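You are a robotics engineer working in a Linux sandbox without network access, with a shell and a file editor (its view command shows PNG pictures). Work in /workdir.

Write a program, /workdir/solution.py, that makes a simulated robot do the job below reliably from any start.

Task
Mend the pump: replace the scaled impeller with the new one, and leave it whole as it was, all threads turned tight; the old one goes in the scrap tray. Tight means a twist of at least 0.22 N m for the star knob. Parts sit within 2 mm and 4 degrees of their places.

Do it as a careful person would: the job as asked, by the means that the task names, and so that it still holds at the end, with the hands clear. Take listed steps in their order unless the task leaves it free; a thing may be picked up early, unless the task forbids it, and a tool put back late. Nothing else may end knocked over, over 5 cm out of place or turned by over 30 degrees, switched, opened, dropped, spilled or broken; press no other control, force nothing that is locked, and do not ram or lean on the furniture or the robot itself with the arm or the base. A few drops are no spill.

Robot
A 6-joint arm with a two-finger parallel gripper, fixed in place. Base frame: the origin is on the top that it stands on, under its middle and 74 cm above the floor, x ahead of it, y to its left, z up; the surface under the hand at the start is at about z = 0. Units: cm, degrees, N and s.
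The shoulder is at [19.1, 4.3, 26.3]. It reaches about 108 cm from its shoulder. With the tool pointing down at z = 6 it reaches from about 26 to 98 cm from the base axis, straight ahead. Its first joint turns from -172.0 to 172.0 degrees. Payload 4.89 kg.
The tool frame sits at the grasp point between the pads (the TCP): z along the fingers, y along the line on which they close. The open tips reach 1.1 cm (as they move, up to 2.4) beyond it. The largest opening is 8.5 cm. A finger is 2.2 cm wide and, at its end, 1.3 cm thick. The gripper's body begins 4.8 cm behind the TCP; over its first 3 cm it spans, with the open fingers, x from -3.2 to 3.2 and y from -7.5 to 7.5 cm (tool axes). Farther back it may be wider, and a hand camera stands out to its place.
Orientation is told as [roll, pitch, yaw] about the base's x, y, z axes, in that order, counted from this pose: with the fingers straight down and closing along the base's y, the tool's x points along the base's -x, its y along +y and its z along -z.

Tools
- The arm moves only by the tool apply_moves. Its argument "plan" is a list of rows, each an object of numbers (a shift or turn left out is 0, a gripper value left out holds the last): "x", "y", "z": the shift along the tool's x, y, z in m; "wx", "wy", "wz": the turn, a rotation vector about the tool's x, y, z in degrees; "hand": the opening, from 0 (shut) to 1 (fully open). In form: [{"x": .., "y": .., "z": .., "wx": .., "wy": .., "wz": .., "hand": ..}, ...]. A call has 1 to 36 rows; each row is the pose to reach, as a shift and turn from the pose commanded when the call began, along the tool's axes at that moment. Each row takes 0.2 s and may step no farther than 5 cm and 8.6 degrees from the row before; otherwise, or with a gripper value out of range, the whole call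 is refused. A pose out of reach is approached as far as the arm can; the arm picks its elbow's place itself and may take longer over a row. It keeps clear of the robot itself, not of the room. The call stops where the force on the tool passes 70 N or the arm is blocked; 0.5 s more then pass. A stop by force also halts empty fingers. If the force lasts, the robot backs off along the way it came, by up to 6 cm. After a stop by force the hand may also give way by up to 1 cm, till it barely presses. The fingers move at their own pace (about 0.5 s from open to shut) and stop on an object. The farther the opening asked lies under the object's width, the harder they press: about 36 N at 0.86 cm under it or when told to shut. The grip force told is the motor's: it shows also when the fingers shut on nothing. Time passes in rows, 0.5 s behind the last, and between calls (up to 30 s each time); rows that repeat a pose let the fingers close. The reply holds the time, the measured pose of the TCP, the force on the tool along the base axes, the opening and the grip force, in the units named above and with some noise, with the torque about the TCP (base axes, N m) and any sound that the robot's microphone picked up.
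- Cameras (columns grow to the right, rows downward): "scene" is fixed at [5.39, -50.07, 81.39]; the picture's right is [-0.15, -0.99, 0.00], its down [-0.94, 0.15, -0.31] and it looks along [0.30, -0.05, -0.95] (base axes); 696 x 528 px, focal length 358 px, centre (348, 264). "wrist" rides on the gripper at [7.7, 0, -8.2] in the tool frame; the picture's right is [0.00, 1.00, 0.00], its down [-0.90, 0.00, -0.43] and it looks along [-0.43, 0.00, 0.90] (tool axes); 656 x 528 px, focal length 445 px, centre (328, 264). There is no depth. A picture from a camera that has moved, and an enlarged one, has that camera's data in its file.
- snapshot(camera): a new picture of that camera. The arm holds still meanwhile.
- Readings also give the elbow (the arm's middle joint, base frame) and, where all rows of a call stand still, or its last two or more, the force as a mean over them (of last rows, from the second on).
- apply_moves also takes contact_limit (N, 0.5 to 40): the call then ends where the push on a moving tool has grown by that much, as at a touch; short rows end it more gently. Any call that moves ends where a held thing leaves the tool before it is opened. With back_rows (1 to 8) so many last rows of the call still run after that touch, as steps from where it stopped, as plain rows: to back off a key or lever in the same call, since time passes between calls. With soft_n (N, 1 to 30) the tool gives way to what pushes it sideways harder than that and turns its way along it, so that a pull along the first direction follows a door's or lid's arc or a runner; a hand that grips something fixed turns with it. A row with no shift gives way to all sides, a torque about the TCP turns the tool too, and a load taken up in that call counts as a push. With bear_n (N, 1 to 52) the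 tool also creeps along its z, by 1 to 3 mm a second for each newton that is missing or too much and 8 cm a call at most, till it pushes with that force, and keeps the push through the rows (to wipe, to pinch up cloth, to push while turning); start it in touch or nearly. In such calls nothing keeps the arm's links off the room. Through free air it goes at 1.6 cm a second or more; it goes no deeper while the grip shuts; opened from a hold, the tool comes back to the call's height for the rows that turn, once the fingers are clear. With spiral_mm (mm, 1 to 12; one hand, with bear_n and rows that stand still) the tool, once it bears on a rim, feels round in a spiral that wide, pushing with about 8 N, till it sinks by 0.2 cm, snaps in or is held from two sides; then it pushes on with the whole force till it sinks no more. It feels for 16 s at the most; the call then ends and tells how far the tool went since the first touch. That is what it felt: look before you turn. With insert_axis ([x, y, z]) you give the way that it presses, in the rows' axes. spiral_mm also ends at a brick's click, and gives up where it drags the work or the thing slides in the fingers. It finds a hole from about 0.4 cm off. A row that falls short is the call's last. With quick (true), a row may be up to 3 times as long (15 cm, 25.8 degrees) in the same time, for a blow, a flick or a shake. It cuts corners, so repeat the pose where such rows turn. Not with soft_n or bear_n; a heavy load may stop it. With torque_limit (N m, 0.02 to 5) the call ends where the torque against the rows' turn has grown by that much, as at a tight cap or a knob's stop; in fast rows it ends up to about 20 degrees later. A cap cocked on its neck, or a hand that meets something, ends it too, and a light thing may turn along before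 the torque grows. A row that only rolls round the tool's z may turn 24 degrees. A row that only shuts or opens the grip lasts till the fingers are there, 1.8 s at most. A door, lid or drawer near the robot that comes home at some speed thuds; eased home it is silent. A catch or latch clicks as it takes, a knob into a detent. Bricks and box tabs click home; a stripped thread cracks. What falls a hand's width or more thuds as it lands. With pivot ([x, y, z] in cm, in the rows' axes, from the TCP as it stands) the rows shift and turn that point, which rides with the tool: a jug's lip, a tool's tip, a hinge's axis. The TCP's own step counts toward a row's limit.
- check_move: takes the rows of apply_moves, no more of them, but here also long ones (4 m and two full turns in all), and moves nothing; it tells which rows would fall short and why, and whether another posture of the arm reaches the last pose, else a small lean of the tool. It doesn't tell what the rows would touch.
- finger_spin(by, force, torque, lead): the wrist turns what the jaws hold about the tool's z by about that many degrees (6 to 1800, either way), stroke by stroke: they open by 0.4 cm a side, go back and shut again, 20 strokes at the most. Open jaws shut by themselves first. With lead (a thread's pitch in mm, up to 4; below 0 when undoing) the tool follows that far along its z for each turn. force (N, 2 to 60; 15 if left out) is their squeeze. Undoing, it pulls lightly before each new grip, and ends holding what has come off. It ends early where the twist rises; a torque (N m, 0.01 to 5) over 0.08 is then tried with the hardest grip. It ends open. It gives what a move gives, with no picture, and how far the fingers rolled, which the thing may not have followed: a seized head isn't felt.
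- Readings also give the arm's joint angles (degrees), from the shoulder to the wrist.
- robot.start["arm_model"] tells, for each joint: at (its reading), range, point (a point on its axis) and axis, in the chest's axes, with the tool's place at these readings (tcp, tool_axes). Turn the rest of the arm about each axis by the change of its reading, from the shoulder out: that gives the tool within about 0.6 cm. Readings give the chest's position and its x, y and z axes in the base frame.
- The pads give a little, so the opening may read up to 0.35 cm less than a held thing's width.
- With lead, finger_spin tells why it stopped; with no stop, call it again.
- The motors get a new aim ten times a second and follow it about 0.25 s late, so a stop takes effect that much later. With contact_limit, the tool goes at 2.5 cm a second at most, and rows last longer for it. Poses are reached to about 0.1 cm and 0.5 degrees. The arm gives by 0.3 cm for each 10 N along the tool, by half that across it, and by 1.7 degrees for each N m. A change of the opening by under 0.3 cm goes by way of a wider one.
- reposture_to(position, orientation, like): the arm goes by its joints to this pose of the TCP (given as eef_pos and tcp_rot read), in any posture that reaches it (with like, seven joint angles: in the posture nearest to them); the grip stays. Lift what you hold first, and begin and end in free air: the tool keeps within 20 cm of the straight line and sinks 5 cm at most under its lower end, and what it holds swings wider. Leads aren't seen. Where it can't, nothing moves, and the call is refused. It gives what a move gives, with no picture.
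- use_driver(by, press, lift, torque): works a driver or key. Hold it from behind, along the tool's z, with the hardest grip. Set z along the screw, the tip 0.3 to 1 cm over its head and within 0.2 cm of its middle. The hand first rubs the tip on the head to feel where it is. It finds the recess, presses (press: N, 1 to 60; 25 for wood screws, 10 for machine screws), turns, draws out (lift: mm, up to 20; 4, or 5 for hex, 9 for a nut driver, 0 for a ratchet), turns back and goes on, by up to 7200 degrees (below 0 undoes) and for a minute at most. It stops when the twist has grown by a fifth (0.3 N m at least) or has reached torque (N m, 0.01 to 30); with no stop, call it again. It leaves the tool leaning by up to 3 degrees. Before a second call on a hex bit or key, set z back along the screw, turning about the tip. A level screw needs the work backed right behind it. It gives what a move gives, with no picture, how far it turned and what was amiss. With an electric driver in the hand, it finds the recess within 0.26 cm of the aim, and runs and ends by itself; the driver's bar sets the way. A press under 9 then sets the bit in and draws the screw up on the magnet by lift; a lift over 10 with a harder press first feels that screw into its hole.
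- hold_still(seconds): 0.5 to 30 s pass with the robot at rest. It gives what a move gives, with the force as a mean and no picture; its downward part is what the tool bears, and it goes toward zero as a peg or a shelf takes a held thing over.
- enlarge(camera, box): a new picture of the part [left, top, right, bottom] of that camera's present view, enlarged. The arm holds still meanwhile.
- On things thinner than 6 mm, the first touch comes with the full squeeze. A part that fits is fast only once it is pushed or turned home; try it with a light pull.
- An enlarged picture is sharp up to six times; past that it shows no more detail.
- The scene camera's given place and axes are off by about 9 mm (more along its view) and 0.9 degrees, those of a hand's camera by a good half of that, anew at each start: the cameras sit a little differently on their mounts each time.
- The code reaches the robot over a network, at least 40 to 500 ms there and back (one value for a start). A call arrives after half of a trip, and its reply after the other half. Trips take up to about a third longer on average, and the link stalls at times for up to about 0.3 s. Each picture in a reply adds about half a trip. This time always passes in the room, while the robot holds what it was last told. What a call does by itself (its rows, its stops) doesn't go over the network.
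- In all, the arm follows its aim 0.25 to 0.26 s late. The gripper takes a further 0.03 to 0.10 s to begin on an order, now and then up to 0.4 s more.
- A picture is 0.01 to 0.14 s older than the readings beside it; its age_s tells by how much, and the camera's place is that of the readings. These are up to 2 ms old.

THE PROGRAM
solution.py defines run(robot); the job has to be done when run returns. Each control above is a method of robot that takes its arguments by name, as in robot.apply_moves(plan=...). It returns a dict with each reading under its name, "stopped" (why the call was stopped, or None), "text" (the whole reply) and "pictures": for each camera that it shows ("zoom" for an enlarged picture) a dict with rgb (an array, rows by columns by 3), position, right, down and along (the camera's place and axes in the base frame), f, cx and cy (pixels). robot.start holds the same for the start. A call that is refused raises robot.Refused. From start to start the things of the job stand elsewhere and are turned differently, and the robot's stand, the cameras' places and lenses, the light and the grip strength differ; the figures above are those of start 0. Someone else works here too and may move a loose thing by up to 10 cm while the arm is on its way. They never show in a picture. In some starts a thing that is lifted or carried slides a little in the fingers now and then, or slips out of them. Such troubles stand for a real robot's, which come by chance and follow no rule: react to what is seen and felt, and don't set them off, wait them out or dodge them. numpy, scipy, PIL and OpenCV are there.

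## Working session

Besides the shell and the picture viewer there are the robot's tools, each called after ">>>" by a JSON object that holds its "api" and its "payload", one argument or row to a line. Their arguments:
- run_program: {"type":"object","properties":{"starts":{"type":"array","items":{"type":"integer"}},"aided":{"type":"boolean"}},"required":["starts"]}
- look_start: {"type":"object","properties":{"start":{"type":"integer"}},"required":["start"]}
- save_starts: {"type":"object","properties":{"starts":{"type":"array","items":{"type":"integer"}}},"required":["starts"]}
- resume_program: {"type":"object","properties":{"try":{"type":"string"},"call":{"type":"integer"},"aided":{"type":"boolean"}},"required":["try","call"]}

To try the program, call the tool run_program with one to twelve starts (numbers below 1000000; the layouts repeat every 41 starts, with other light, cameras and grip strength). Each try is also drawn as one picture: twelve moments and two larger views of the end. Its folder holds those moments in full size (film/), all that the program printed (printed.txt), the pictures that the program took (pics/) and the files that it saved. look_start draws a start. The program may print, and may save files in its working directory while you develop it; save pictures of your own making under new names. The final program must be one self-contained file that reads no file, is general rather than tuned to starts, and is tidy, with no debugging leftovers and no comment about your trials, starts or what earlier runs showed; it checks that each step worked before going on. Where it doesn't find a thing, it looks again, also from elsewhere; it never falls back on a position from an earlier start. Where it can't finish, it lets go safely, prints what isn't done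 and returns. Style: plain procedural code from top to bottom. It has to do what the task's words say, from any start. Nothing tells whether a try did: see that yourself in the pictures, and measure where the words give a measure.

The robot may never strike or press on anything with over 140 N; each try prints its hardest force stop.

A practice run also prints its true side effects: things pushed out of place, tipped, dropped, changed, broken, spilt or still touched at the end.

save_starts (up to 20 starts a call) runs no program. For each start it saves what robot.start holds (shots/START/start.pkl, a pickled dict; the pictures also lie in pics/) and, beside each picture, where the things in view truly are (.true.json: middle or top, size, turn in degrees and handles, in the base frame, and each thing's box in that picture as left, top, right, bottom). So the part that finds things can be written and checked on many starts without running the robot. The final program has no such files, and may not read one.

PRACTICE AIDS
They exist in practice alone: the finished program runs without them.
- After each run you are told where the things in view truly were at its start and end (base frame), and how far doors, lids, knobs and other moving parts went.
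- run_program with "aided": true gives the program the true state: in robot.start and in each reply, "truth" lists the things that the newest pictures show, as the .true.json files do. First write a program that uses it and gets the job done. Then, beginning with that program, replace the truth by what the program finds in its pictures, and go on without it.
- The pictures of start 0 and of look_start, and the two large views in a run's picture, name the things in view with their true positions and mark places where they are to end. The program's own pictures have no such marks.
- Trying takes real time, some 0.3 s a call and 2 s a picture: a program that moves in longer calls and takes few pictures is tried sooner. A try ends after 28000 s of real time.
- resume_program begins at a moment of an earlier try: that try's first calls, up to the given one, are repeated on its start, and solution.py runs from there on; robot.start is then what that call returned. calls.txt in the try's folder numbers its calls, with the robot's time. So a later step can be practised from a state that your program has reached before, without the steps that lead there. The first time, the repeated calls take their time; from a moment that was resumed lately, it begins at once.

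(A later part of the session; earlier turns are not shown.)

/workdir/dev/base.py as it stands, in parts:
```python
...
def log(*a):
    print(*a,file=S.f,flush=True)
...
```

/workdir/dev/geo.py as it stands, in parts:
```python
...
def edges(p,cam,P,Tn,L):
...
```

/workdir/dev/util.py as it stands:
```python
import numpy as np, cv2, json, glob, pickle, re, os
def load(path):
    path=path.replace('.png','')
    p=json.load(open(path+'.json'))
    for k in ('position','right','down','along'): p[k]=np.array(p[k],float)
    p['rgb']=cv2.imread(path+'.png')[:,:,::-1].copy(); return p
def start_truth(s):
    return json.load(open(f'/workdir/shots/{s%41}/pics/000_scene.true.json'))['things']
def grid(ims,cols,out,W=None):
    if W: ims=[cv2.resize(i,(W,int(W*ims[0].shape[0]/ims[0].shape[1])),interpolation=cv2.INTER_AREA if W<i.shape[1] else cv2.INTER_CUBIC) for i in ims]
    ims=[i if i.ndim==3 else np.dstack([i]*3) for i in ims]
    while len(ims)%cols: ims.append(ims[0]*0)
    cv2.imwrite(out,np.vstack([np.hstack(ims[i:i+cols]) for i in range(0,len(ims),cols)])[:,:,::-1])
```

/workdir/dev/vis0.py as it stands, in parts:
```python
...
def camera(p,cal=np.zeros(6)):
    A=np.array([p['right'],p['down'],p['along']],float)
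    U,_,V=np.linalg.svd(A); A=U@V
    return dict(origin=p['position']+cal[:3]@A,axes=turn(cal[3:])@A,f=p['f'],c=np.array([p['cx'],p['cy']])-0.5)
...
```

View /workdir/dev/a.png

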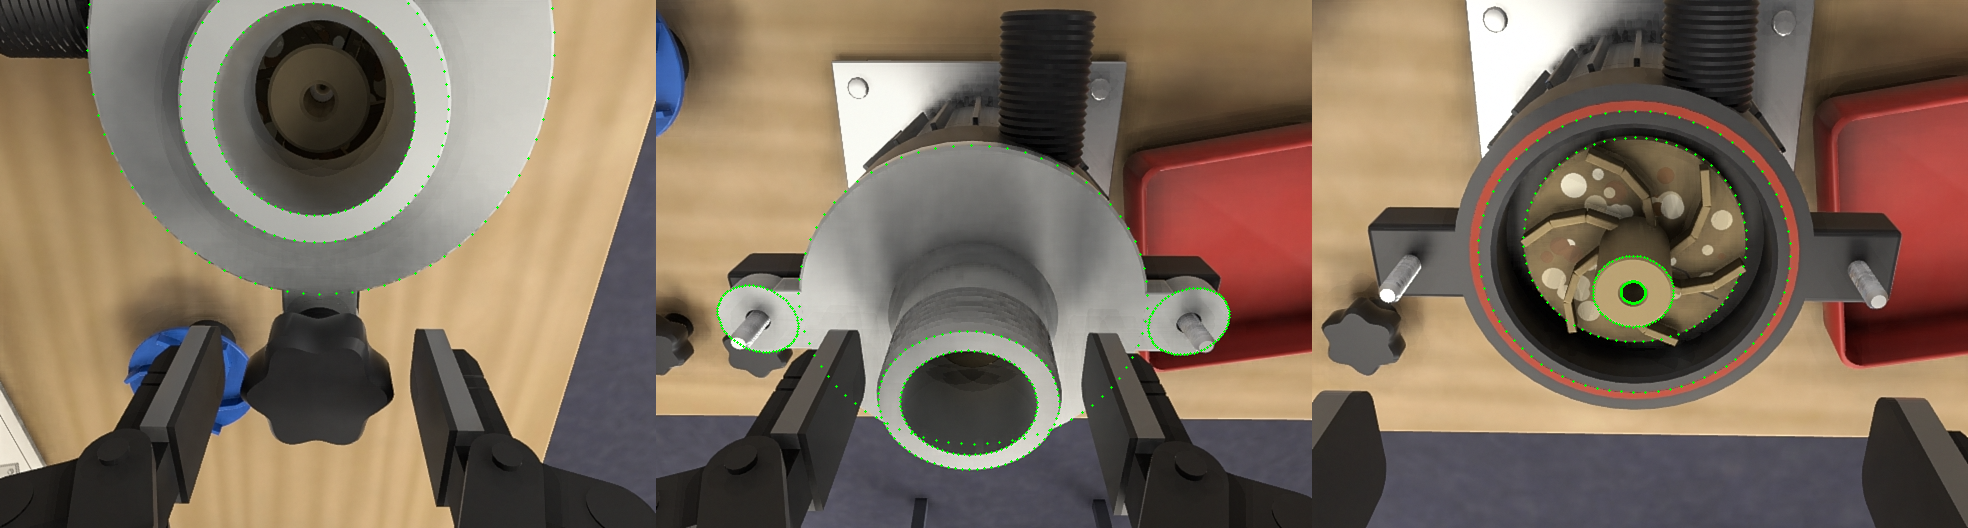

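```bash
cd /workdir; mkdir -p src; cat > src/a_head.py <<'EOF'
"""Mend the spa pump: take it apart, swap the impeller, and build it up again.

Lengths are in cm and angles in degrees. A pose is a pair (position, rotation matrix).
"""
import cv2
import numpy as np
from scipy.optimize import least_squares
from scipy.spatial.transform import Rotation

# Shapes of the parts, each about its own z axis with z = 0 at its foot.
# A solid is (x, low z, low radius, high z, high radius, depth of six lobes).
# A line is a rim that shows on a top face: (x, z, radius, depth of six lobes).
KNOB = dict(
    name="star knob", colour="dark", height=2.7, radius=1.9, repeat=60, width=3.5, hold=2.8,
    solids=[(0, 0, 1.0, 1.3, 1.0, 0), (0, 1.3, 1.74, 2.45, 1.74, 0.09), (0, 2.45, 1.74, 2.7, 1.55, 0.09)],
    lines=[(0, 2.7, 1.55, 0.09)])
COVER = dict(
    name="cover", colour="grey", height=5.0, radius=7.8, repeat=180, width=4.45, hold=4.6,
    solids=[(0, 0, 4.0, 0.7, 4.0, 0), (0, 0.7, 5.3, 1.3, 5.3, 0), (0, 1.3, 2.25, 4.85, 2.25, 0),
            (5.5, 0.7, 0.9, 1.4, 0.9, 0), (6.6, 0.7, 1.2, 1.4, 1.2, 0),
            (-5.5, 0.7, 0.9, 1.4, 0.9, 0), (-6.6, 0.7, 1.2, 1.4, 1.2, 0)],
    lines=[(0, 5.0, 1.6, 0), (0, 5.0, 2.1, 0), (6.6, 1.4, 0.38, 0), (-6.6, 1.4, 0.38, 0)])
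IMPELLER = dict(
    name="new impeller", colour="blue", height=7.0, radius=3.5, repeat=0, width=2.2, hold=7.3,
    solids=[(0, 0, 1.5, 3.7, 1.5, 0), (0, 3.7, 3.5, 4.0, 3.5, 0), (0, 4.0, 1.1, 7.0, 1.1, 0)],
    lines=[(0, 7.0, 1.08, 0), (0, 7.0, 0.33, 0)])
SCALED = dict(IMPELLER, name="scaled impeller", colour="tan")
KNOB_PAIR = dict(height=2.7, radius=8.5,
                 solids=[(6.6, 1.3, 1.7, 2.7, 1.7, 0), (-6.6, 1.3, 1.7, 2.7, 1.7, 0)])

# The pump: heights of each part's foot when it is in place, and the studs.
IMPELLER_SEAT, COVER_SEAT, KNOB_SEAT = 5.9, 10.6, 12.0
STUD_X, STUD_TOP, PUMP_TOP = 6.6, 13.0, 15.6

UP = np.array([0.0, 0.0, 1.0])
TOOL_DOWN = np.diag([-1.0, 1.0, -1.0])
CAMERA_AT = np.array([7.7, 0.0, -8.3])
CAMERA_ALONG = np.array([-0.4305, 0.0, 0.9026])


# ---------------------------------------------------------------- geometry

def turn(vector):
    return Rotation.from_rotvec(vector, degrees=True).as_matrix()


def turn_of(rotation):
    return Rotation.from_matrix(rotation).as_rotvec(degrees=True)


def yawed(angle):
    return turn([0, 0, angle])


def yaw_of(rotation):
    """How far a frame's y axis is turned about the vertical."""
    return np.degrees(np.arctan2(-rotation[0, 1], rotation[1, 1]))


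def tilt_of(rotation):
    return np.degrees(np.arccos(np.clip(rotation[2, 2], -1, 1)))


def wrap(angle, period=360):
    return (angle + period / 2) % period - period / 2


def at_height(point, z):
    return np.array([point[0], point[1], z], float)


def apart(a, b):
    """Level distance between points."""
    return np.linalg.norm(np.asarray(a)[..., :2] - np.asarray(b)[..., :2], axis=-1)


def place(pose, points):
    return np.asarray(points, float) @ pose[1].T + pose[0]


def compose(first, second):
    return place(first, second[0]), first[1] @ second[1]


def inverse(pose):
    return -pose[0] @ pose[1], pose[1].T


def rim(x, z, radius, lobes, count=72):
    angle = np.arange(count) * 2 * np.pi / count
    radius = radius * (1 + lobes * np.cos(6 * angle))
    return np.c_[x + radius * np.sin(angle), radius * np.cos(angle), np.full(count, z)]


def rims_of(shape):
    """The low and high rim of each solid, as an array of solids x 2 x points x 3."""
    return np.array([[rim(x, z0, r0, lobes), rim(x, z1, r1, lobes)]
                     for x, z0, r0, z1, r1, lobes in shape["solids"]])


def box_corners(xs, ys, zs):
    return np.array([[x, y, z] for x in xs for y in ys for z in zs], float)


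def tip_reach(opening):
    """How far the finger tips reach beyond the TCP at this opening."""
    return np.sqrt(5.7 ** 2 - (opening / 2 - 0.63) ** 2) - 3.3
EOF
cat > src/b_vision.py <<'EOF'


# ---------------------------------------------------------------- pictures

def ramp(values, low, high):
    return np.clip((values - low) / (high - low), 0, 1).astype(np.float32)


def colour_maps(rgb):
    """How much each pixel looks like each material. The wooden top serves as the colour reference."""
    logs = np.log(cv2.GaussianBlur(rgb.astype(np.float32), (0, 0), 0.8) + 6)
    warm, yellow, light = logs[..., 0] - logs[..., 1], logs[..., 1] - logs[..., 2], logs[..., 1]
    wood = (warm > 0.04) & (warm < 0.34) & (yellow > 0.22) & (yellow < 0.48) & (light > 4.3)
    if wood.mean() > 0.02:
        warm = warm - np.median(warm[wood]) + 0.17
        yellow = yellow - np.median(yellow[wood]) + 0.30
    light = light - (np.median(light[wood]) if wood.mean() > 0.02 else 5.0)
    neutral = ramp(warm + yellow, 0.36, 0.22) * ramp(warm + yellow, -0.3, -0.15)
    woody = ramp(abs(warm - 0.18), 0.14, 0.09) * ramp(yellow, 0.15, 0.22)
    return dict(wood=woody * ramp(light, -1.0, -0.7),
                tan=ramp(warm, 0.4, 0.3) * ramp(yellow, 0.12, 0.22) * ramp(light, -2.0, -1.5),
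                grey=neutral * ramp(light, -0.65, -0.3),
                dark=np.maximum(neutral * ramp(light, -0.1, -0.4), ramp(light, -1.1, -1.5) * ramp(warm, 0.5, 0.3)
                                * ramp(warm + yellow, -0.5, -0.3)),
                blue=ramp(warm + yellow, -0.25, -0.45) * ramp(warm, -0.03, -0.1),
                red=ramp(warm, 0.42, 0.6))


def camera_of(picture, mount):
    """The camera's place and axes, with a correction (shift, turn) in its own frame."""
    u, _, v = np.linalg.svd(np.array([picture["right"], picture["down"], picture["along"]], float))
    axes = u @ v
    return dict(origin=np.asarray(picture["position"], float) + mount[:3] @ axes, axes=turn(mount[3:]) @ axes,
                f=picture["f"], centre=np.array([picture["cx"], picture["cy"]]) - 0.5)


def view_of(picture, mount, opening=None):
    """A picture made ready for measuring; with an opening, the fingers are masked out of it."""
    rgb = np.asarray(picture["rgb"])
    view = dict(camera_of(picture, mount), **colour_maps(rgb), picture=picture,
                smooth=cv2.GaussianBlur(rgb.astype(np.float32), (0, 0), 0.6))
    clear = np.zeros(rgb.shape[:2], np.float32)
    clear[3:-3, 3:-3] = 1
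    if opening is not None:
        given = camera_of(picture, np.zeros(6))
        mounted = np.array([[0, 1, 0], np.cross(CAMERA_ALONG, [0, 1, 0]), CAMERA_ALONG])
        rotation = given["axes"].T @ mounted
        view["tool"] = (given["origin"] - rotation @ CAMERA_AT, rotation)
        tip, inner = tip_reach(opening), opening / 2
        for side in (-1, 1):
            finger = box_corners((-1.25, 1.25), side * np.array([inner - 0.1, inner + 1.6]), (tip + 0.15, tip - 4.5))
            link = box_corners((-2.0, 2.0), side * np.array([inner + 0.2, inner + 4.2]), (tip - 3.6, -4.5))
            for corners in (finger, link):
                hull = cv2.convexHull(project(view, place(view["tool"], corners)).round().astype(np.int32))
                cv2.fillConvexPoly(clear, hull, 0)
    view["clear"] = clear
    return view


def project(camera, points):
    local = (points - camera["origin"]) @ camera["axes"].T
    return camera["centre"] + camera["f"] * local[..., :2] / np.maximum(local[..., 2:], 0.5)


def sample(image, pixels):
    """Values of an image at (column, row) positions; 0 outside of it."""
    flat = np.asarray(pixels, np.float32).reshape(len(pixels), -1, 2)
    values = cv2.remap(image, flat[..., 0], flat[..., 1], cv2.INTER_LINEAR, borderMode=cv2.BORDER_CONSTANT)
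    return values.reshape(pixels.shape[:-1] + image.shape[2:])


def silhouette(flat_rims, size):
    """The area that solids cover, given their rims in pixels."""
    mask = np.zeros(size, np.uint8)
    for low, high in np.round(np.clip(flat_rims, -4000, 4000) * 16).astype(np.int32):
        for cap in (low, high):
            cv2.fillPoly(mask, [cap], 1, shift=4)
        for quad in np.stack([low, np.roll(low, 3, 0), np.roll(high, 3, 0), high], 1)[::3]:
            cv2.fillConvexPoly(mask, quad, 1, shift=4)
    return mask.astype(np.float32)


# ---------------------------------------------------------------- coarse search on a level grid

def level_grid(centre, radius, cell):
    steps = np.arange(-round(radius / cell), round(radius / cell) + 1) * cell
    x, y = np.meshgrid(centre[0] + steps, centre[1] + steps)
    return np.dstack([x, y, np.zeros_like(x)])


def plan_of(view, colour, grid, z):
    """A colour map laid flat on the level z, and where the picture shows that level at all."""
    pixels = project(view, grid + z * UP)
    seen = sample(view["clear"], pixels)
    return sample(view[colour], pixels) * seen, seen


def match(view, plan, z, shape, pose, cell):
    """For each cell of a plan: how well the shape, shifted there, fills that colour and stands out."""
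    points = place(pose, rims_of(shape))
    rays = points - view["origin"]
    flat = (view["origin"] + rays * (z - view["origin"][2]) / rays[..., 2:] - pose[0])[..., :2] / cell
    band = max(1, round(0.8 / cell))
    half = int(min(np.abs(flat).max(), 20 / cell)) + band + 2
    inside = silhouette(flat + half, (2 * half + 1, 2 * half + 1))
    around = cv2.dilate(inside, cv2.getStructuringElement(cv2.MORPH_ELLIPSE, (2 * band + 1,) * 2)) - inside
    means = []
    for kernel in (inside, around):
        colour, seen = (cv2.filter2D(layer, -1, kernel / max(kernel.sum(), 1), borderType=cv2.BORDER_CONSTANT)
                        for layer in plan)
        means.append(colour / np.maximum(seen, 0.7))
    return means[0] - 0.7 * means[1]


def peaks(score, grid, count, spacing):
    """Row and column of the highest scores that lie well apart."""
    score, found = score.copy(), []
    for _ in range(count):
        best = np.unravel_index(score.argmax(), score.shape)
        found.append(best)
        score[apart(grid, grid[best]) < spacing] = -9
    return found


def search_pump(view, centre, radius, cell, count=1):
    """Likely places of the whole pump, as (score, pose): a grey cover between two dark knobs, on wood."""
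    grid = level_grid(centre, radius + 14, cell)
    grey, dark = plan_of(view, "grey", grid, 12.5), plan_of(view, "dark", grid, 14.2)
    wood, seen = (cv2.blur(layer, (round(28 / cell),) * 2) for layer in plan_of(view, "wood", grid, 6.0))
    yaws = np.arange(0, 180, 6)
    scores = []
    for yaw in yaws:
        cover = match(view, grey, 12.5, COVER, (at_height(centre, COVER_SEAT), yawed(yaw)), cell)
        knobs = [match(view, dark, 14.2, dict(solids=[solid]), (at_height(centre, KNOB_SEAT), yawed(yaw)), cell)
                 for solid in KNOB_PAIR["solids"]]
        scores.append(np.minimum.reduce([cover + 0.1] + knobs) + (cover + sum(knobs)) / 3)
    score = np.max(scores, 0) * ramp(wood / np.maximum(seen, 0.3), 0.05, 0.25) * (apart(grid, centre) <= radius)
    return [(score[best], (grid[best], yawed(yaws[np.array(scores)[:, best[0], best[1]].argmax()])))
            for best in peaks(score, grid, count, 10)]


# ---------------------------------------------------------------- fine fit on edges

def outline(view, shape, pose):
    """Points of the shape (in its own frame) that show as edges, with their normals in the picture."""
    rims = rims_of(shape)
    flat = project(view, place(pose, rims))
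    mask = silhouette(flat, view["clear"].shape)
    eye = place(inverse(pose), view["origin"])
    points, tangents = [], []
    for low, high in rims:
        along = np.roll(low, -1, 0) - np.roll(low, 1, 0)
        facing = (np.cross(high - low, along) * (eye - low)).sum(1) > 0
        for ring, cap_facing in ((low, eye[2] < low[0, 2]), (high, eye[2] > high[0, 2])):
            points.append(ring[facing != cap_facing])
            tangents.append(along[facing != cap_facing])
        for i in np.flatnonzero(facing != np.roll(facing, 1)):
            shares = np.linspace(0, 1, int((high[0, 2] - low[0, 2]) / 0.2) + 2)[1:-1, None]
            points.append(low[i] + shares * (high[i] - low[i]))
            tangents.append(np.tile(high[i] - low[i], (len(shares), 1)))
    contour = sum(map(len, points))
    for x, z, radius, lobes in shape["lines"]:
        if eye[2] - z > 0.3 * np.linalg.norm(eye - [x, 0, z]):
            ring = rim(x, z, radius, lobes, 72 if radius > 1 else 24)
            points.append(ring)
            tangents.append(np.roll(ring, -1, 0) - np.roll(ring, 1, 0))
    points, tangents = np.vstack(points), np.vstack(tangents)
    pixels = project(view, place(pose, points))
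    along = project(view, place(pose, points + 0.01 * tangents)) - pixels
    normals = np.c_[-along[:, 1], along[:, 0]] / np.maximum(np.linalg.norm(along, axis=1, keepdims=True), 1e-9)
    covered = np.minimum(sample(mask, pixels + 2 * normals), sample(mask, pixels - 2 * normals)) > 0.5
    keep = (~covered | (np.arange(len(points)) >= contour)) & (sample(view["clear"], pixels) > 0.9)
    return points[keep], normals[keep]


def edges_near(view, pixels, normals, reach):
    """The best edge within reach pixels along each normal, and whether there is one."""
    steps = np.arange(-reach - 1.0, reach + 1.1, 0.5)
    across = pixels[:, None] + steps[:, None] * normals[:, None]
    along = np.c_[normals[:, 1], -normals[:, 0]][:, None]
    profile = sum(sample(view["smooth"], across + k * along) for k in (-1, 0, 1)) / 3
    slope = np.linalg.norm(profile[:, 2:] - profile[:, :-2], axis=2) / np.sqrt(profile[:, 1:-1].mean(2) + 20)
    before, here, after = slope[:, :-2], slope[:, 1:-1], slope[:, 2:]
    strength = (here >= before) * (here > after) * here * (sample(view["clear"], across[:, 2:-2]) > 0.9)
    best = (np.sqrt(strength) * np.exp(-0.5 * (steps[2:-2] / reach) ** 2)).argmax(1)
    a, b, c, found = (values[np.arange(len(pixels)), best] for values in (before, here, after, strength))
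    offset = steps[2:-2][best] + 0.25 * (a - c) / np.minimum(a - 2 * b + c, -1e-6)
    return pixels + offset[:, None] * normals, found > 0.35


def nudged(pose, shape, change):
    """A pose after a shift and a turn about the shape's upper middle."""
    pivot = place(pose, [0, 0, 0.7 * shape["height"]])
    rotation = turn(change[3:])
    return pivot + change[:3] + rotation @ (pose[0] - pivot), rotation @ pose[1]


def fit(view, shape, pose, freedom, reaches=(10, 7, 5, 3, 2, 2)):
    """Refine a pose on the picture's edges. freedom: how far it may be off (3 cm, 3 degrees; base axes).

    Gives the pose and the share of the outline that lies on edges."""
    change, stiffness, quality = np.zeros(6), 1 / np.asarray(freedom, float), 0.0
    for reach in reaches:
        points, normals = outline(view, shape, nudged(pose, shape, change))
        if len(points) < 25:
            return pose, 0.0

        def pixels(values):
            return project(view, place(nudged(pose, shape, values), points))

        targets, found = edges_near(view, pixels(change), normals, reach)
        for scale in (reach / 2, reach / 3, reach / 4):
            here = pixels(change)
            misses = ((targets - here) * normals).sum(1)
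            slopes = np.array([((pixels(change + step) - here) * normals).sum(1) for step in 0.01 * np.eye(6)]).T / 0.01
            weighted = slopes.T * found / (1 + (misses / scale) ** 2) / (2 + reach)
            change += np.linalg.solve(weighted @ slopes + np.diag(stiffness ** 2), weighted @ misses - stiffness ** 2 * change)
        quality = np.mean(found & (abs(((targets - pixels(change)) * normals).sum(1)) < 1.0))
    return nudged(pose, shape, change), quality
EOF
cat > dev/lib.py <<'EOF'
import sys; sys.path.insert(0,'/workdir/dev')
from util import *
for _f in sorted(glob.glob('/workdir/src/*.py')): exec(compile(open(_f).read(),_f,'exec'))
def draw(view,items,crop=None,scale=1):
    im=view['picture']['rgb'].copy(); im=(im*(0.6+0.4*view['clear'][...,None])).astype(np.uint8)
    im=cv2.resize(im,None,fx=scale,fy=scale,interpolation=cv2.INTER_CUBIC); us=[]
    for shape,pose in items:
        P,n=outline(view,shape,pose); u=(project(view,place(pose,P))+0.5)*scale-0.5; us.append(u)
        for q in u: cv2.circle(im,tuple(np.round(q).astype(int)),1 if scale>1 else 0,(0,255,0),-1)
    if crop:
        u=np.vstack(us); c=(u.min(0)+u.max(0))/2 if len(u) else np.array([300,300]); im=cv2.getRectSubPix(im,(crop,crop),(float(round(c[0])),float(round(c[1]))))
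    return im
EOF
cat > dev/t1.py <<'EOF'
from lib import *
import time
bad=[]
for s in range(40):
    p=load(f'/workdir/shots/{s}/pics/000_scene'); v=view_of(p,np.zeros(6)); T=[t for t in start_truth(s) if t['name']=='pump cover'][0]
    t0=time.time(); r=search_pump(v,np.array([30,0,0]),95,0.7,3); t1=time.time()-t0
    r2=[search_pump(v,q[1][0],5,0.4)[0] for q in r]
    print(s,' | '.join(f"{a[0]:.2f}->{b[0]:.2f} d={apart(b[1][0],T['centre']):.1f} y={wrap(yaw_of(b[1][1])-T['yaw'],180):.0f}" for a,b in zip(r,r2)),f'{t1:.1f}s')
EOF
cd dev; python3 t1.py
```

```text
0 0.89->1.07 d=0.8 y=-0 | 0.80->0.81 d=76.5 y=-90 | 0.69->0.64 d=40.2 y=36 3.9s
1 0.99->1.20 d=0.4 y=-0 | 0.84->0.83 d=41.5 y=30 | 0.65->0.69 d=64.9 y=24 4.0s
2 0.91->1.21 d=1.0 y=-0 | 0.47->0.47 d=77.3 y=42 | 0.46->0.59 d=7.7 y=-72 4.2s
3 0.69->0.72 d=1.0 y=-0 | 0.53->0.55 d=40.7 y=-18 | 0.52->0.77 d=4.0 y=36 3.9s
4 0.86->1.09 d=1.8 y=-0 | 0.65->0.70 d=6.2 y=60 | 0.61->0.63 d=33.6 y=-24 3.8s
5 0.87->1.11 d=1.7 y=-0 | 0.77->0.87 d=29.2 y=-30 | 0.70->0.75 d=71.6 y=-48 3.9s
6 0.74->1.01 d=1.4 y=-0 | 0.56->0.54 d=25.3 y=-6 | 0.46->0.50 d=54.4 y=-0 4.1s
7 1.03->1.19 d=0.8 y=-0 | 0.86->0.87 d=63.9 y=-42 | 0.70->0.79 d=57.0 y=78 3.9s
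8 0.89->1.19 d=0.3 y=-0 | 0.71->0.74 d=92.7 y=18 | 0.62->0.62 d=95.1 y=-6 3.8s
9 1.03->1.34 d=1.2 y=0 | 0.81->0.90 d=77.5 y=-12 | 0.73->0.77 d=56.9 y=90 3.8s
10 1.05->1.34 d=0.5 y=0 | 0.94->0.95 d=25.0 y=12 | 0.63->0.61 d=35.7 y=-54 3.4s
11 0.98->1.20 d=0.8 y=6 | 0.65->0.64 d=63.7 y=30 | 0.55->0.53 d=21.7 y=-12 3.8s
12 1.09->1.34 d=1.8 y=0 | 0.86->0.86 d=46.2 y=-84 | 0.80->0.81 d=22.8 y=-54 3.9s
13 1.05->1.21 d=1.8 y=0 | 0.77->0.88 d=84.8 y=-78 | 0.66->0.68 d=46.4 y=-6 3.6s
14 1.12->1.35 d=1.8 y=0 | 0.63->0.70 d=82.6 y=30 | 0.61->0.59 d=28.3 y=-36 3.9s
15 0.86->1.08 d=2.4 y=0 | 0.71->0.72 d=31.2 y=84 | 0.58->0.59 d=28.0 y=-60 3.5s
16 0.95->1.34 d=0.7 y=-0 | 0.65->0.67 d=33.8 y=18 | 0.55->0.56 d=81.2 y=-42 3.8s
17 1.09->1.39 d=1.3 y=0 | 0.78->0.85 d=22.1 y=-6 | 0.70->0.83 d=91.8 y=6 3.8s
18 1.00->1.31 d=0.9 y=-0 | 0.86->0.85 d=29.0 y=-60 | 0.81->0.90 d=83.4 y=-54 3.6s
19 0.87->1.16 d=1.9 y=-0 | 0.64->0.59 d=90.4 y=42 | 0.58->0.76 d=30.0 y=-48 3.3s
20 0.80->1.07 d=1.2 y=-0 | 0.59->0.65 d=0.9 y=-0 | 0.57->0.59 d=72.2 y=48 3.6s
21 0.99->1.17 d=1.3 y=-0 | 0.92->1.00 d=26.0 y=6 | 0.75->0.74 d=48.5 y=-84 3.7s
22 0.94->1.12 d=1.0 y=0 | 0.78->0.76 d=43.6 y=-24 | 0.69->0.71 d=53.7 y=-78 3.6s
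23 1.13->1.33 d=1.3 y=0 | 0.61->0.65 d=35.3 y=66 | 0.58->0.57 d=38.3 y=24 3.7s
24 1.03->1.20 d=0.6 y=0 | 0.57->0.60 d=24.3 y=6 | 0.57->0.58 d=29.5 y=-36 3.8s
25 0.90->1.14 d=1.6 y=0 | 0.63->0.72 d=42.8 y=6 | 0.61->0.64 d=44.4 y=36 4.0s
26 1.11->1.34 d=1.5 y=0 | 0.64->0.69 d=72.0 y=60 | 0.63->0.67 d=30.7 y=12 3.8s
27 0.85->1.14 d=0.5 y=-0 | 0.73->0.92 d=40.8 y=-54 | 0.46->0.50 d=56.9 y=84 4.0s
28 0.66->0.69 d=88.3 y=78 | 0.65->0.81 d=1.0 y=-0 | 0.53->0.51 d=79.3 y=-6 3.7s
29 0.82->1.00 d=0.6 y=3 | 0.80->0.91 d=49.9 y=-27 | 0.52->0.40 d=49.0 y=-3 3.7s
30 1.03->1.29 d=0.8 y=0 | 0.89->0.93 d=54.7 y=72 | 0.67->0.86 d=50.3 y=36 3.3s
31 1.01->1.31 d=1.5 y=0 | 0.90->0.92 d=24.8 y=-6 | 0.67->0.68 d=43.7 y=84 3.1s
32 1.00->1.33 d=0.3 y=-0 | 0.68->0.70 d=55.4 y=-30 | 0.49->0.52 d=7.4 y=-90 2.9s
33 0.98->1.05 d=2.3 y=3 | 0.57->0.59 d=16.3 y=-27 | 0.57->0.59 d=19.6 y=21 3.0s
34 0.89->1.19 d=0.7 y=-0 | 0.82->0.82 d=35.8 y=-42 | 0.58->0.61 d=31.7 y=-6 3.0s
35 1.08->1.35 d=0.8 y=0 | 0.68->0.77 d=87.6 y=6 | 0.56->0.59 d=11.4 y=-60 2.9s
36 1.13->1.31 d=0.9 y=0 | 0.74->0.80 d=93.3 y=6 | 0.70->0.76 d=80.8 y=54 3.0s
37 0.93->1.16 d=1.6 y=0 | 0.67->0.60 d=50.3 y=-36 | 0.66->0.78 d=83.3 y=-78 3.5s
38 0.95->1.26 d=0.2 y=-0 | 0.77->0.80 d=24.4 y=-42 | 0.66->0.71 d=49.0 y=-90 3.3s
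39 1.02->1.29 d=0.8 y=0 | 0.70->0.69 d=39.0 y=0 | 0.65->0.63 d=20.0 y=-6 3.0s
```

```bash
cd /workdir/dev; cat > t2.py <<'EOF'
from lib import *
def cm(v):
    c=np.zeros(v['wood'].shape+(3,))
    for k,col in dict(wood=(0,120,0),grey=(255,255,255),dark=(255,0,255),blue=(0,80,255),red=(255,0,0)).items(): c+=v[k][...,None]*np.array(col)
    return (np.clip(c,0,255)*(0.4+0.6*v['clear'][...,None])).astype(np.uint8)
if __name__=='__main__':
    ims=[]
    for s in (3,28,6,33):
        v=view_of(load(f'/workdir/shots/{s}/pics/000_scene'),np.zeros(6)); T=[t for t in start_truth(s) if t['name']=='pump cover'][0]
        u=project(v,np.array(T['centre'])); 
        ims+=[cv2.resize(cv2.getRectSubPix(i,(150,120),tuple(map(float,u.round()))),(410,330),interpolation=cv2.INTER_NEAREST) for i in (v['picture']['rgb'],cm(v))]
    cal=np.load('cal12.npy')
    for f,w in (('008_start12/pics/210_wrist',5.55),('007_start12/pics/169_wrist',2.2),('007_start12/pics/158_wrist',4.07),('006_start12/pics/079_wrist',8.5)):
        v=view_of(load('/workdir/runs/'+f),cal,w); ims+=[cv2.resize(i,(410,330)) for i in ((v['picture']['rgb']*(0.6+0.4*v['clear'][...,None])).astype(np.uint8),cm(v))]
    grid(ims,4,'a.png')
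EOF
python3 t2.py
```

```text
(no output)
```

View /workdir/dev/a.png

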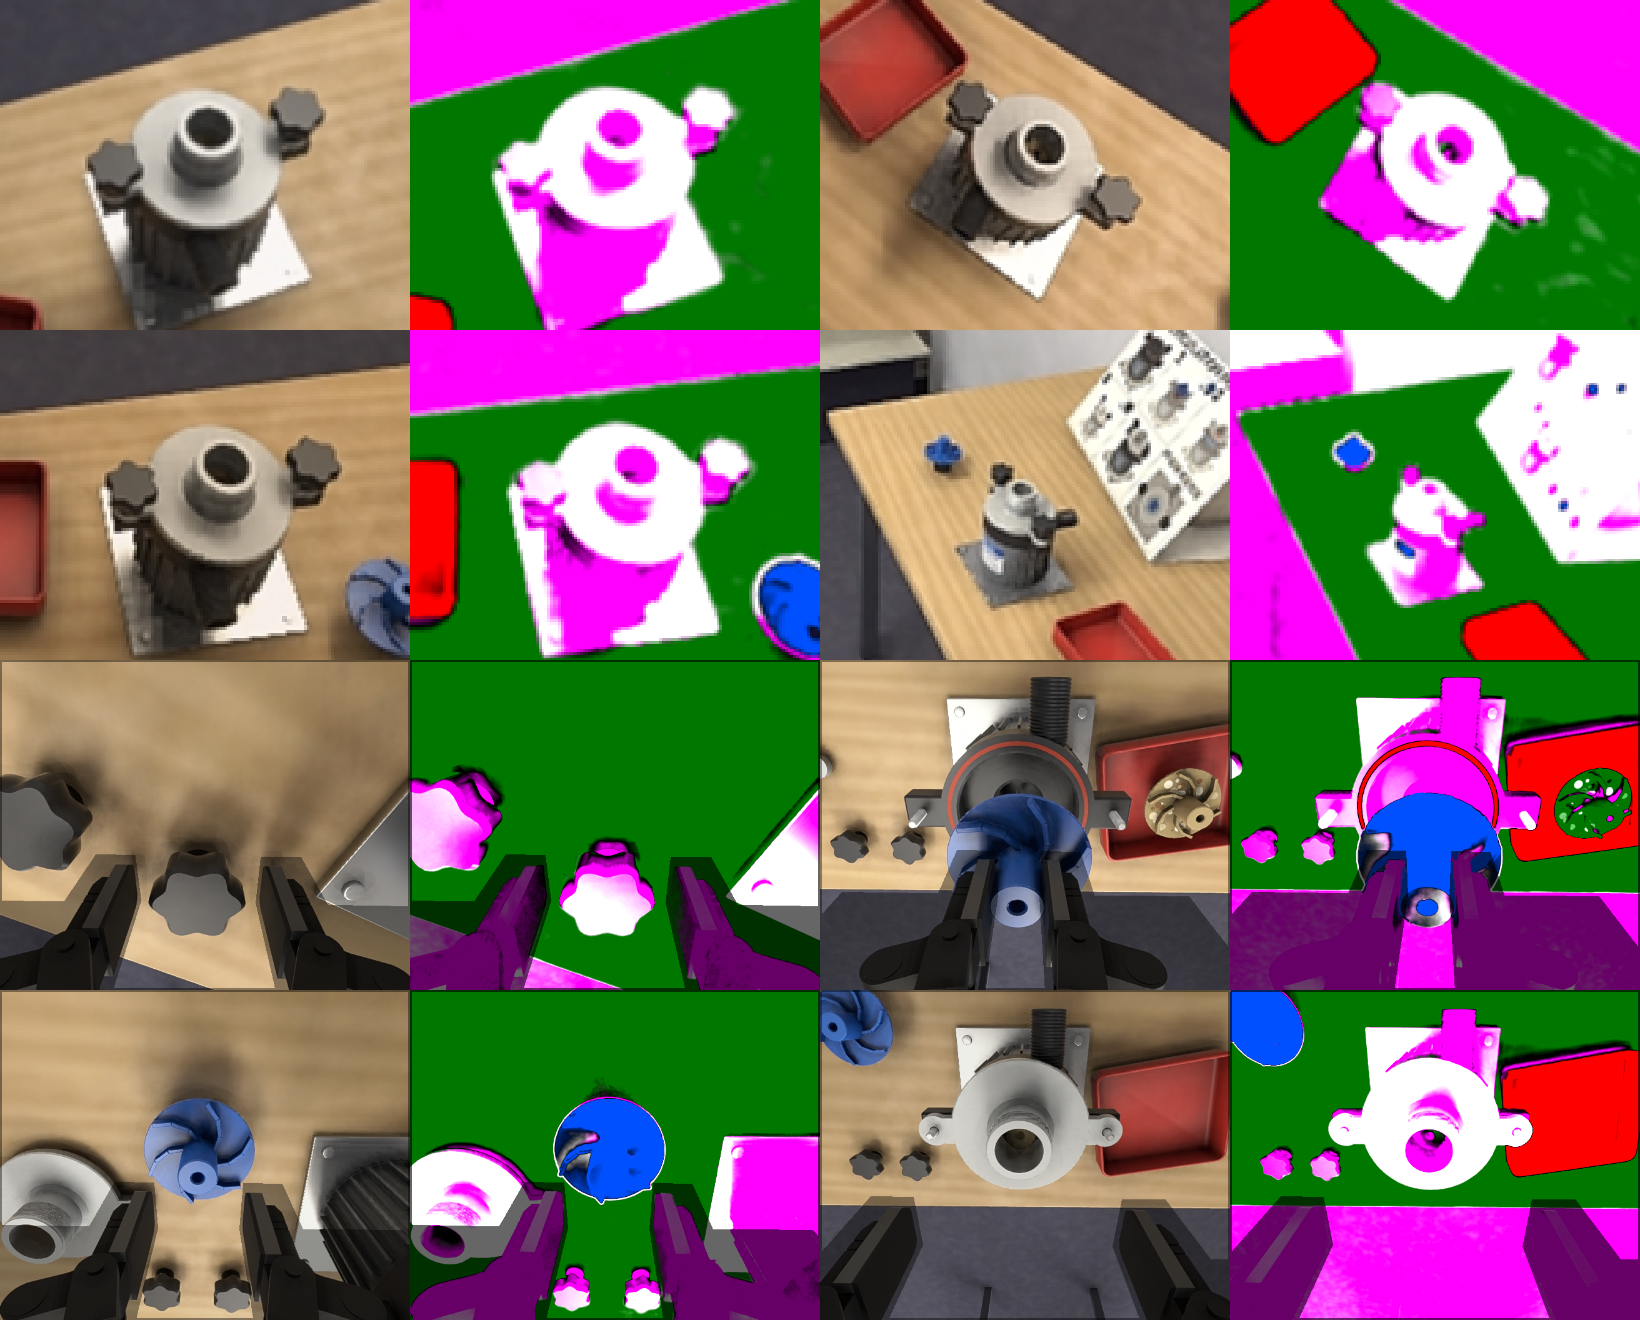

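```bash
cd /workdir; python3 - <<'EOF'
s=open('src/b_vision.py').read()
s=s.replace("neutral * ramp(light, -0.1, -0.4)","neutral * ramp(light, -0.03, -0.28)")
s=s.replace("box_corners((-1.25, 1.25), side * np.array([inner - 0.1, inner + 1.6]), (tip + 0.15, tip - 4.5))","box_corners((-1.15, 1.15), side * np.array([inner - 0.08, inner + 1.4]), (tip + 0.1, tip - 5.0))")
s=s.replace("box_corners((-2.0, 2.0), side * np.array([inner + 0.2, inner + 4.2]), (tip - 3.6, -4.5))","box_corners((-1.5, 1.5), side * np.array([inner + 0.2, inner + 3.9]), (tip - 4.1, -4.5))")
s=s.replace("wood, seen = (cv2.blur(layer, (round(28 / cell),) * 2)","wood, seen = (cv2.blur(layer, (round(24 / cell),) * 2)").replace("0.3), 0.05, 0.25)","0.3), 0.1, 0.35)")
open('src/b_vision.py','w').write(s)
EOF
cd dev; cat > t3.py <<'EOF'
from lib import *
cal=np.load('cal12.npy'); ims=[]
FREE=[1,1,0.02,0.1,0.1,20]
for f,w,sh,p,yaw,sc in (('008_start12/pics/210_wrist',5.55,KNOB,[62.5,33.9,0],117,3),('007_start12/pics/158_wrist',4.07,KNOB,[62.5,33.9,0],117,5),('004_start12/pics/010_wrist',5.2,KNOB,[56.6,25.5,12],180,3),('008_start12/pics/256_wrist',5.57,KNOB,[43.4,25.5,12],-11,3),
   ('006_start12/pics/102_wrist',7,COVER,[77.1,24.9,0],-177,1.4),('006_start12/pics/091_wrist',4.44,COVER,[50,25.55,19],-180,1.01),
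   ('007_start12/pics/162_wrist',4.07,IMPELLER,[65.5,18.3,0],0,2),('007_start12/pics/166_wrist',2.2,IMPELLER,[65.6,18.2,16.5],0,2)):
    v=view_of(load('/workdir/runs/'+f),cal,w); pose,q=fit(v,sh,(np.array(p,float),yawed(yaw)),FREE)
    print(f,np.round(pose[0],2),round(yaw_of(pose[1]),1),round(q,2),end=' | ')
    pose2,q=fit(v,sh,pose,[1,1,1,10,10,20],(3,2,2)); print(np.round(pose2[0],2),np.round(pose2[1][:2,2]*57.3,1),round(q,2))
    ims.append(draw(v,[(sh,pose)],520,sc))
grid(ims,4,'a.png')
EOF
python3 t3.py
```

```text
008_start12/pics/210_wrist [62.45 33.9  -0.  ] 117.2 0.64 | [ 6.242e+01  3.397e+01 -5.000e-02] [ 0.3 -0.8] 0.7
007_start12/pics/158_wrist [62.43 34.01 -0.  ] 116.8 0.82 | [62.39 34.36 -0.23] [ 0.1 -1.1] 0.87
004_start12/pics/010_wrist [56.61 25.5  12.  ] 179.9 0.58 | [56.71 25.51 11.93] [-1.  -0.2] 0.66
008_start12/pics/256_wrist [43.37 25.47 12.  ] -10.2 0.54 | [43.4  25.37 11.9 ] [-0.2  0.5] 0.67
006_start12/pics/102_wrist [7.705e+01 2.496e+01 1.000e-02] -176.8 0.89 | [7.705e+01 2.496e+01 2.000e-02] [-0.  -0.1] 0.88
006_start12/pics/091_wrist [49.94 25.56 19.03] 179.9 0.79 | [49.94 25.55 19.04] [-0.  -0.1] 0.82
007_start12/pics/162_wrist [65.46 18.31 -0.  ] -6.2 0.76 | [ 6.549e+01  1.847e+01 -3.000e-02] [-0.3 -1.2] 0.92
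007_start12/pics/166_wrist [65.54 18.16 16.5 ] -14.2 0.78 | [65.54 18.4  16.41] [ 0.1 -1.4] 0.92
```

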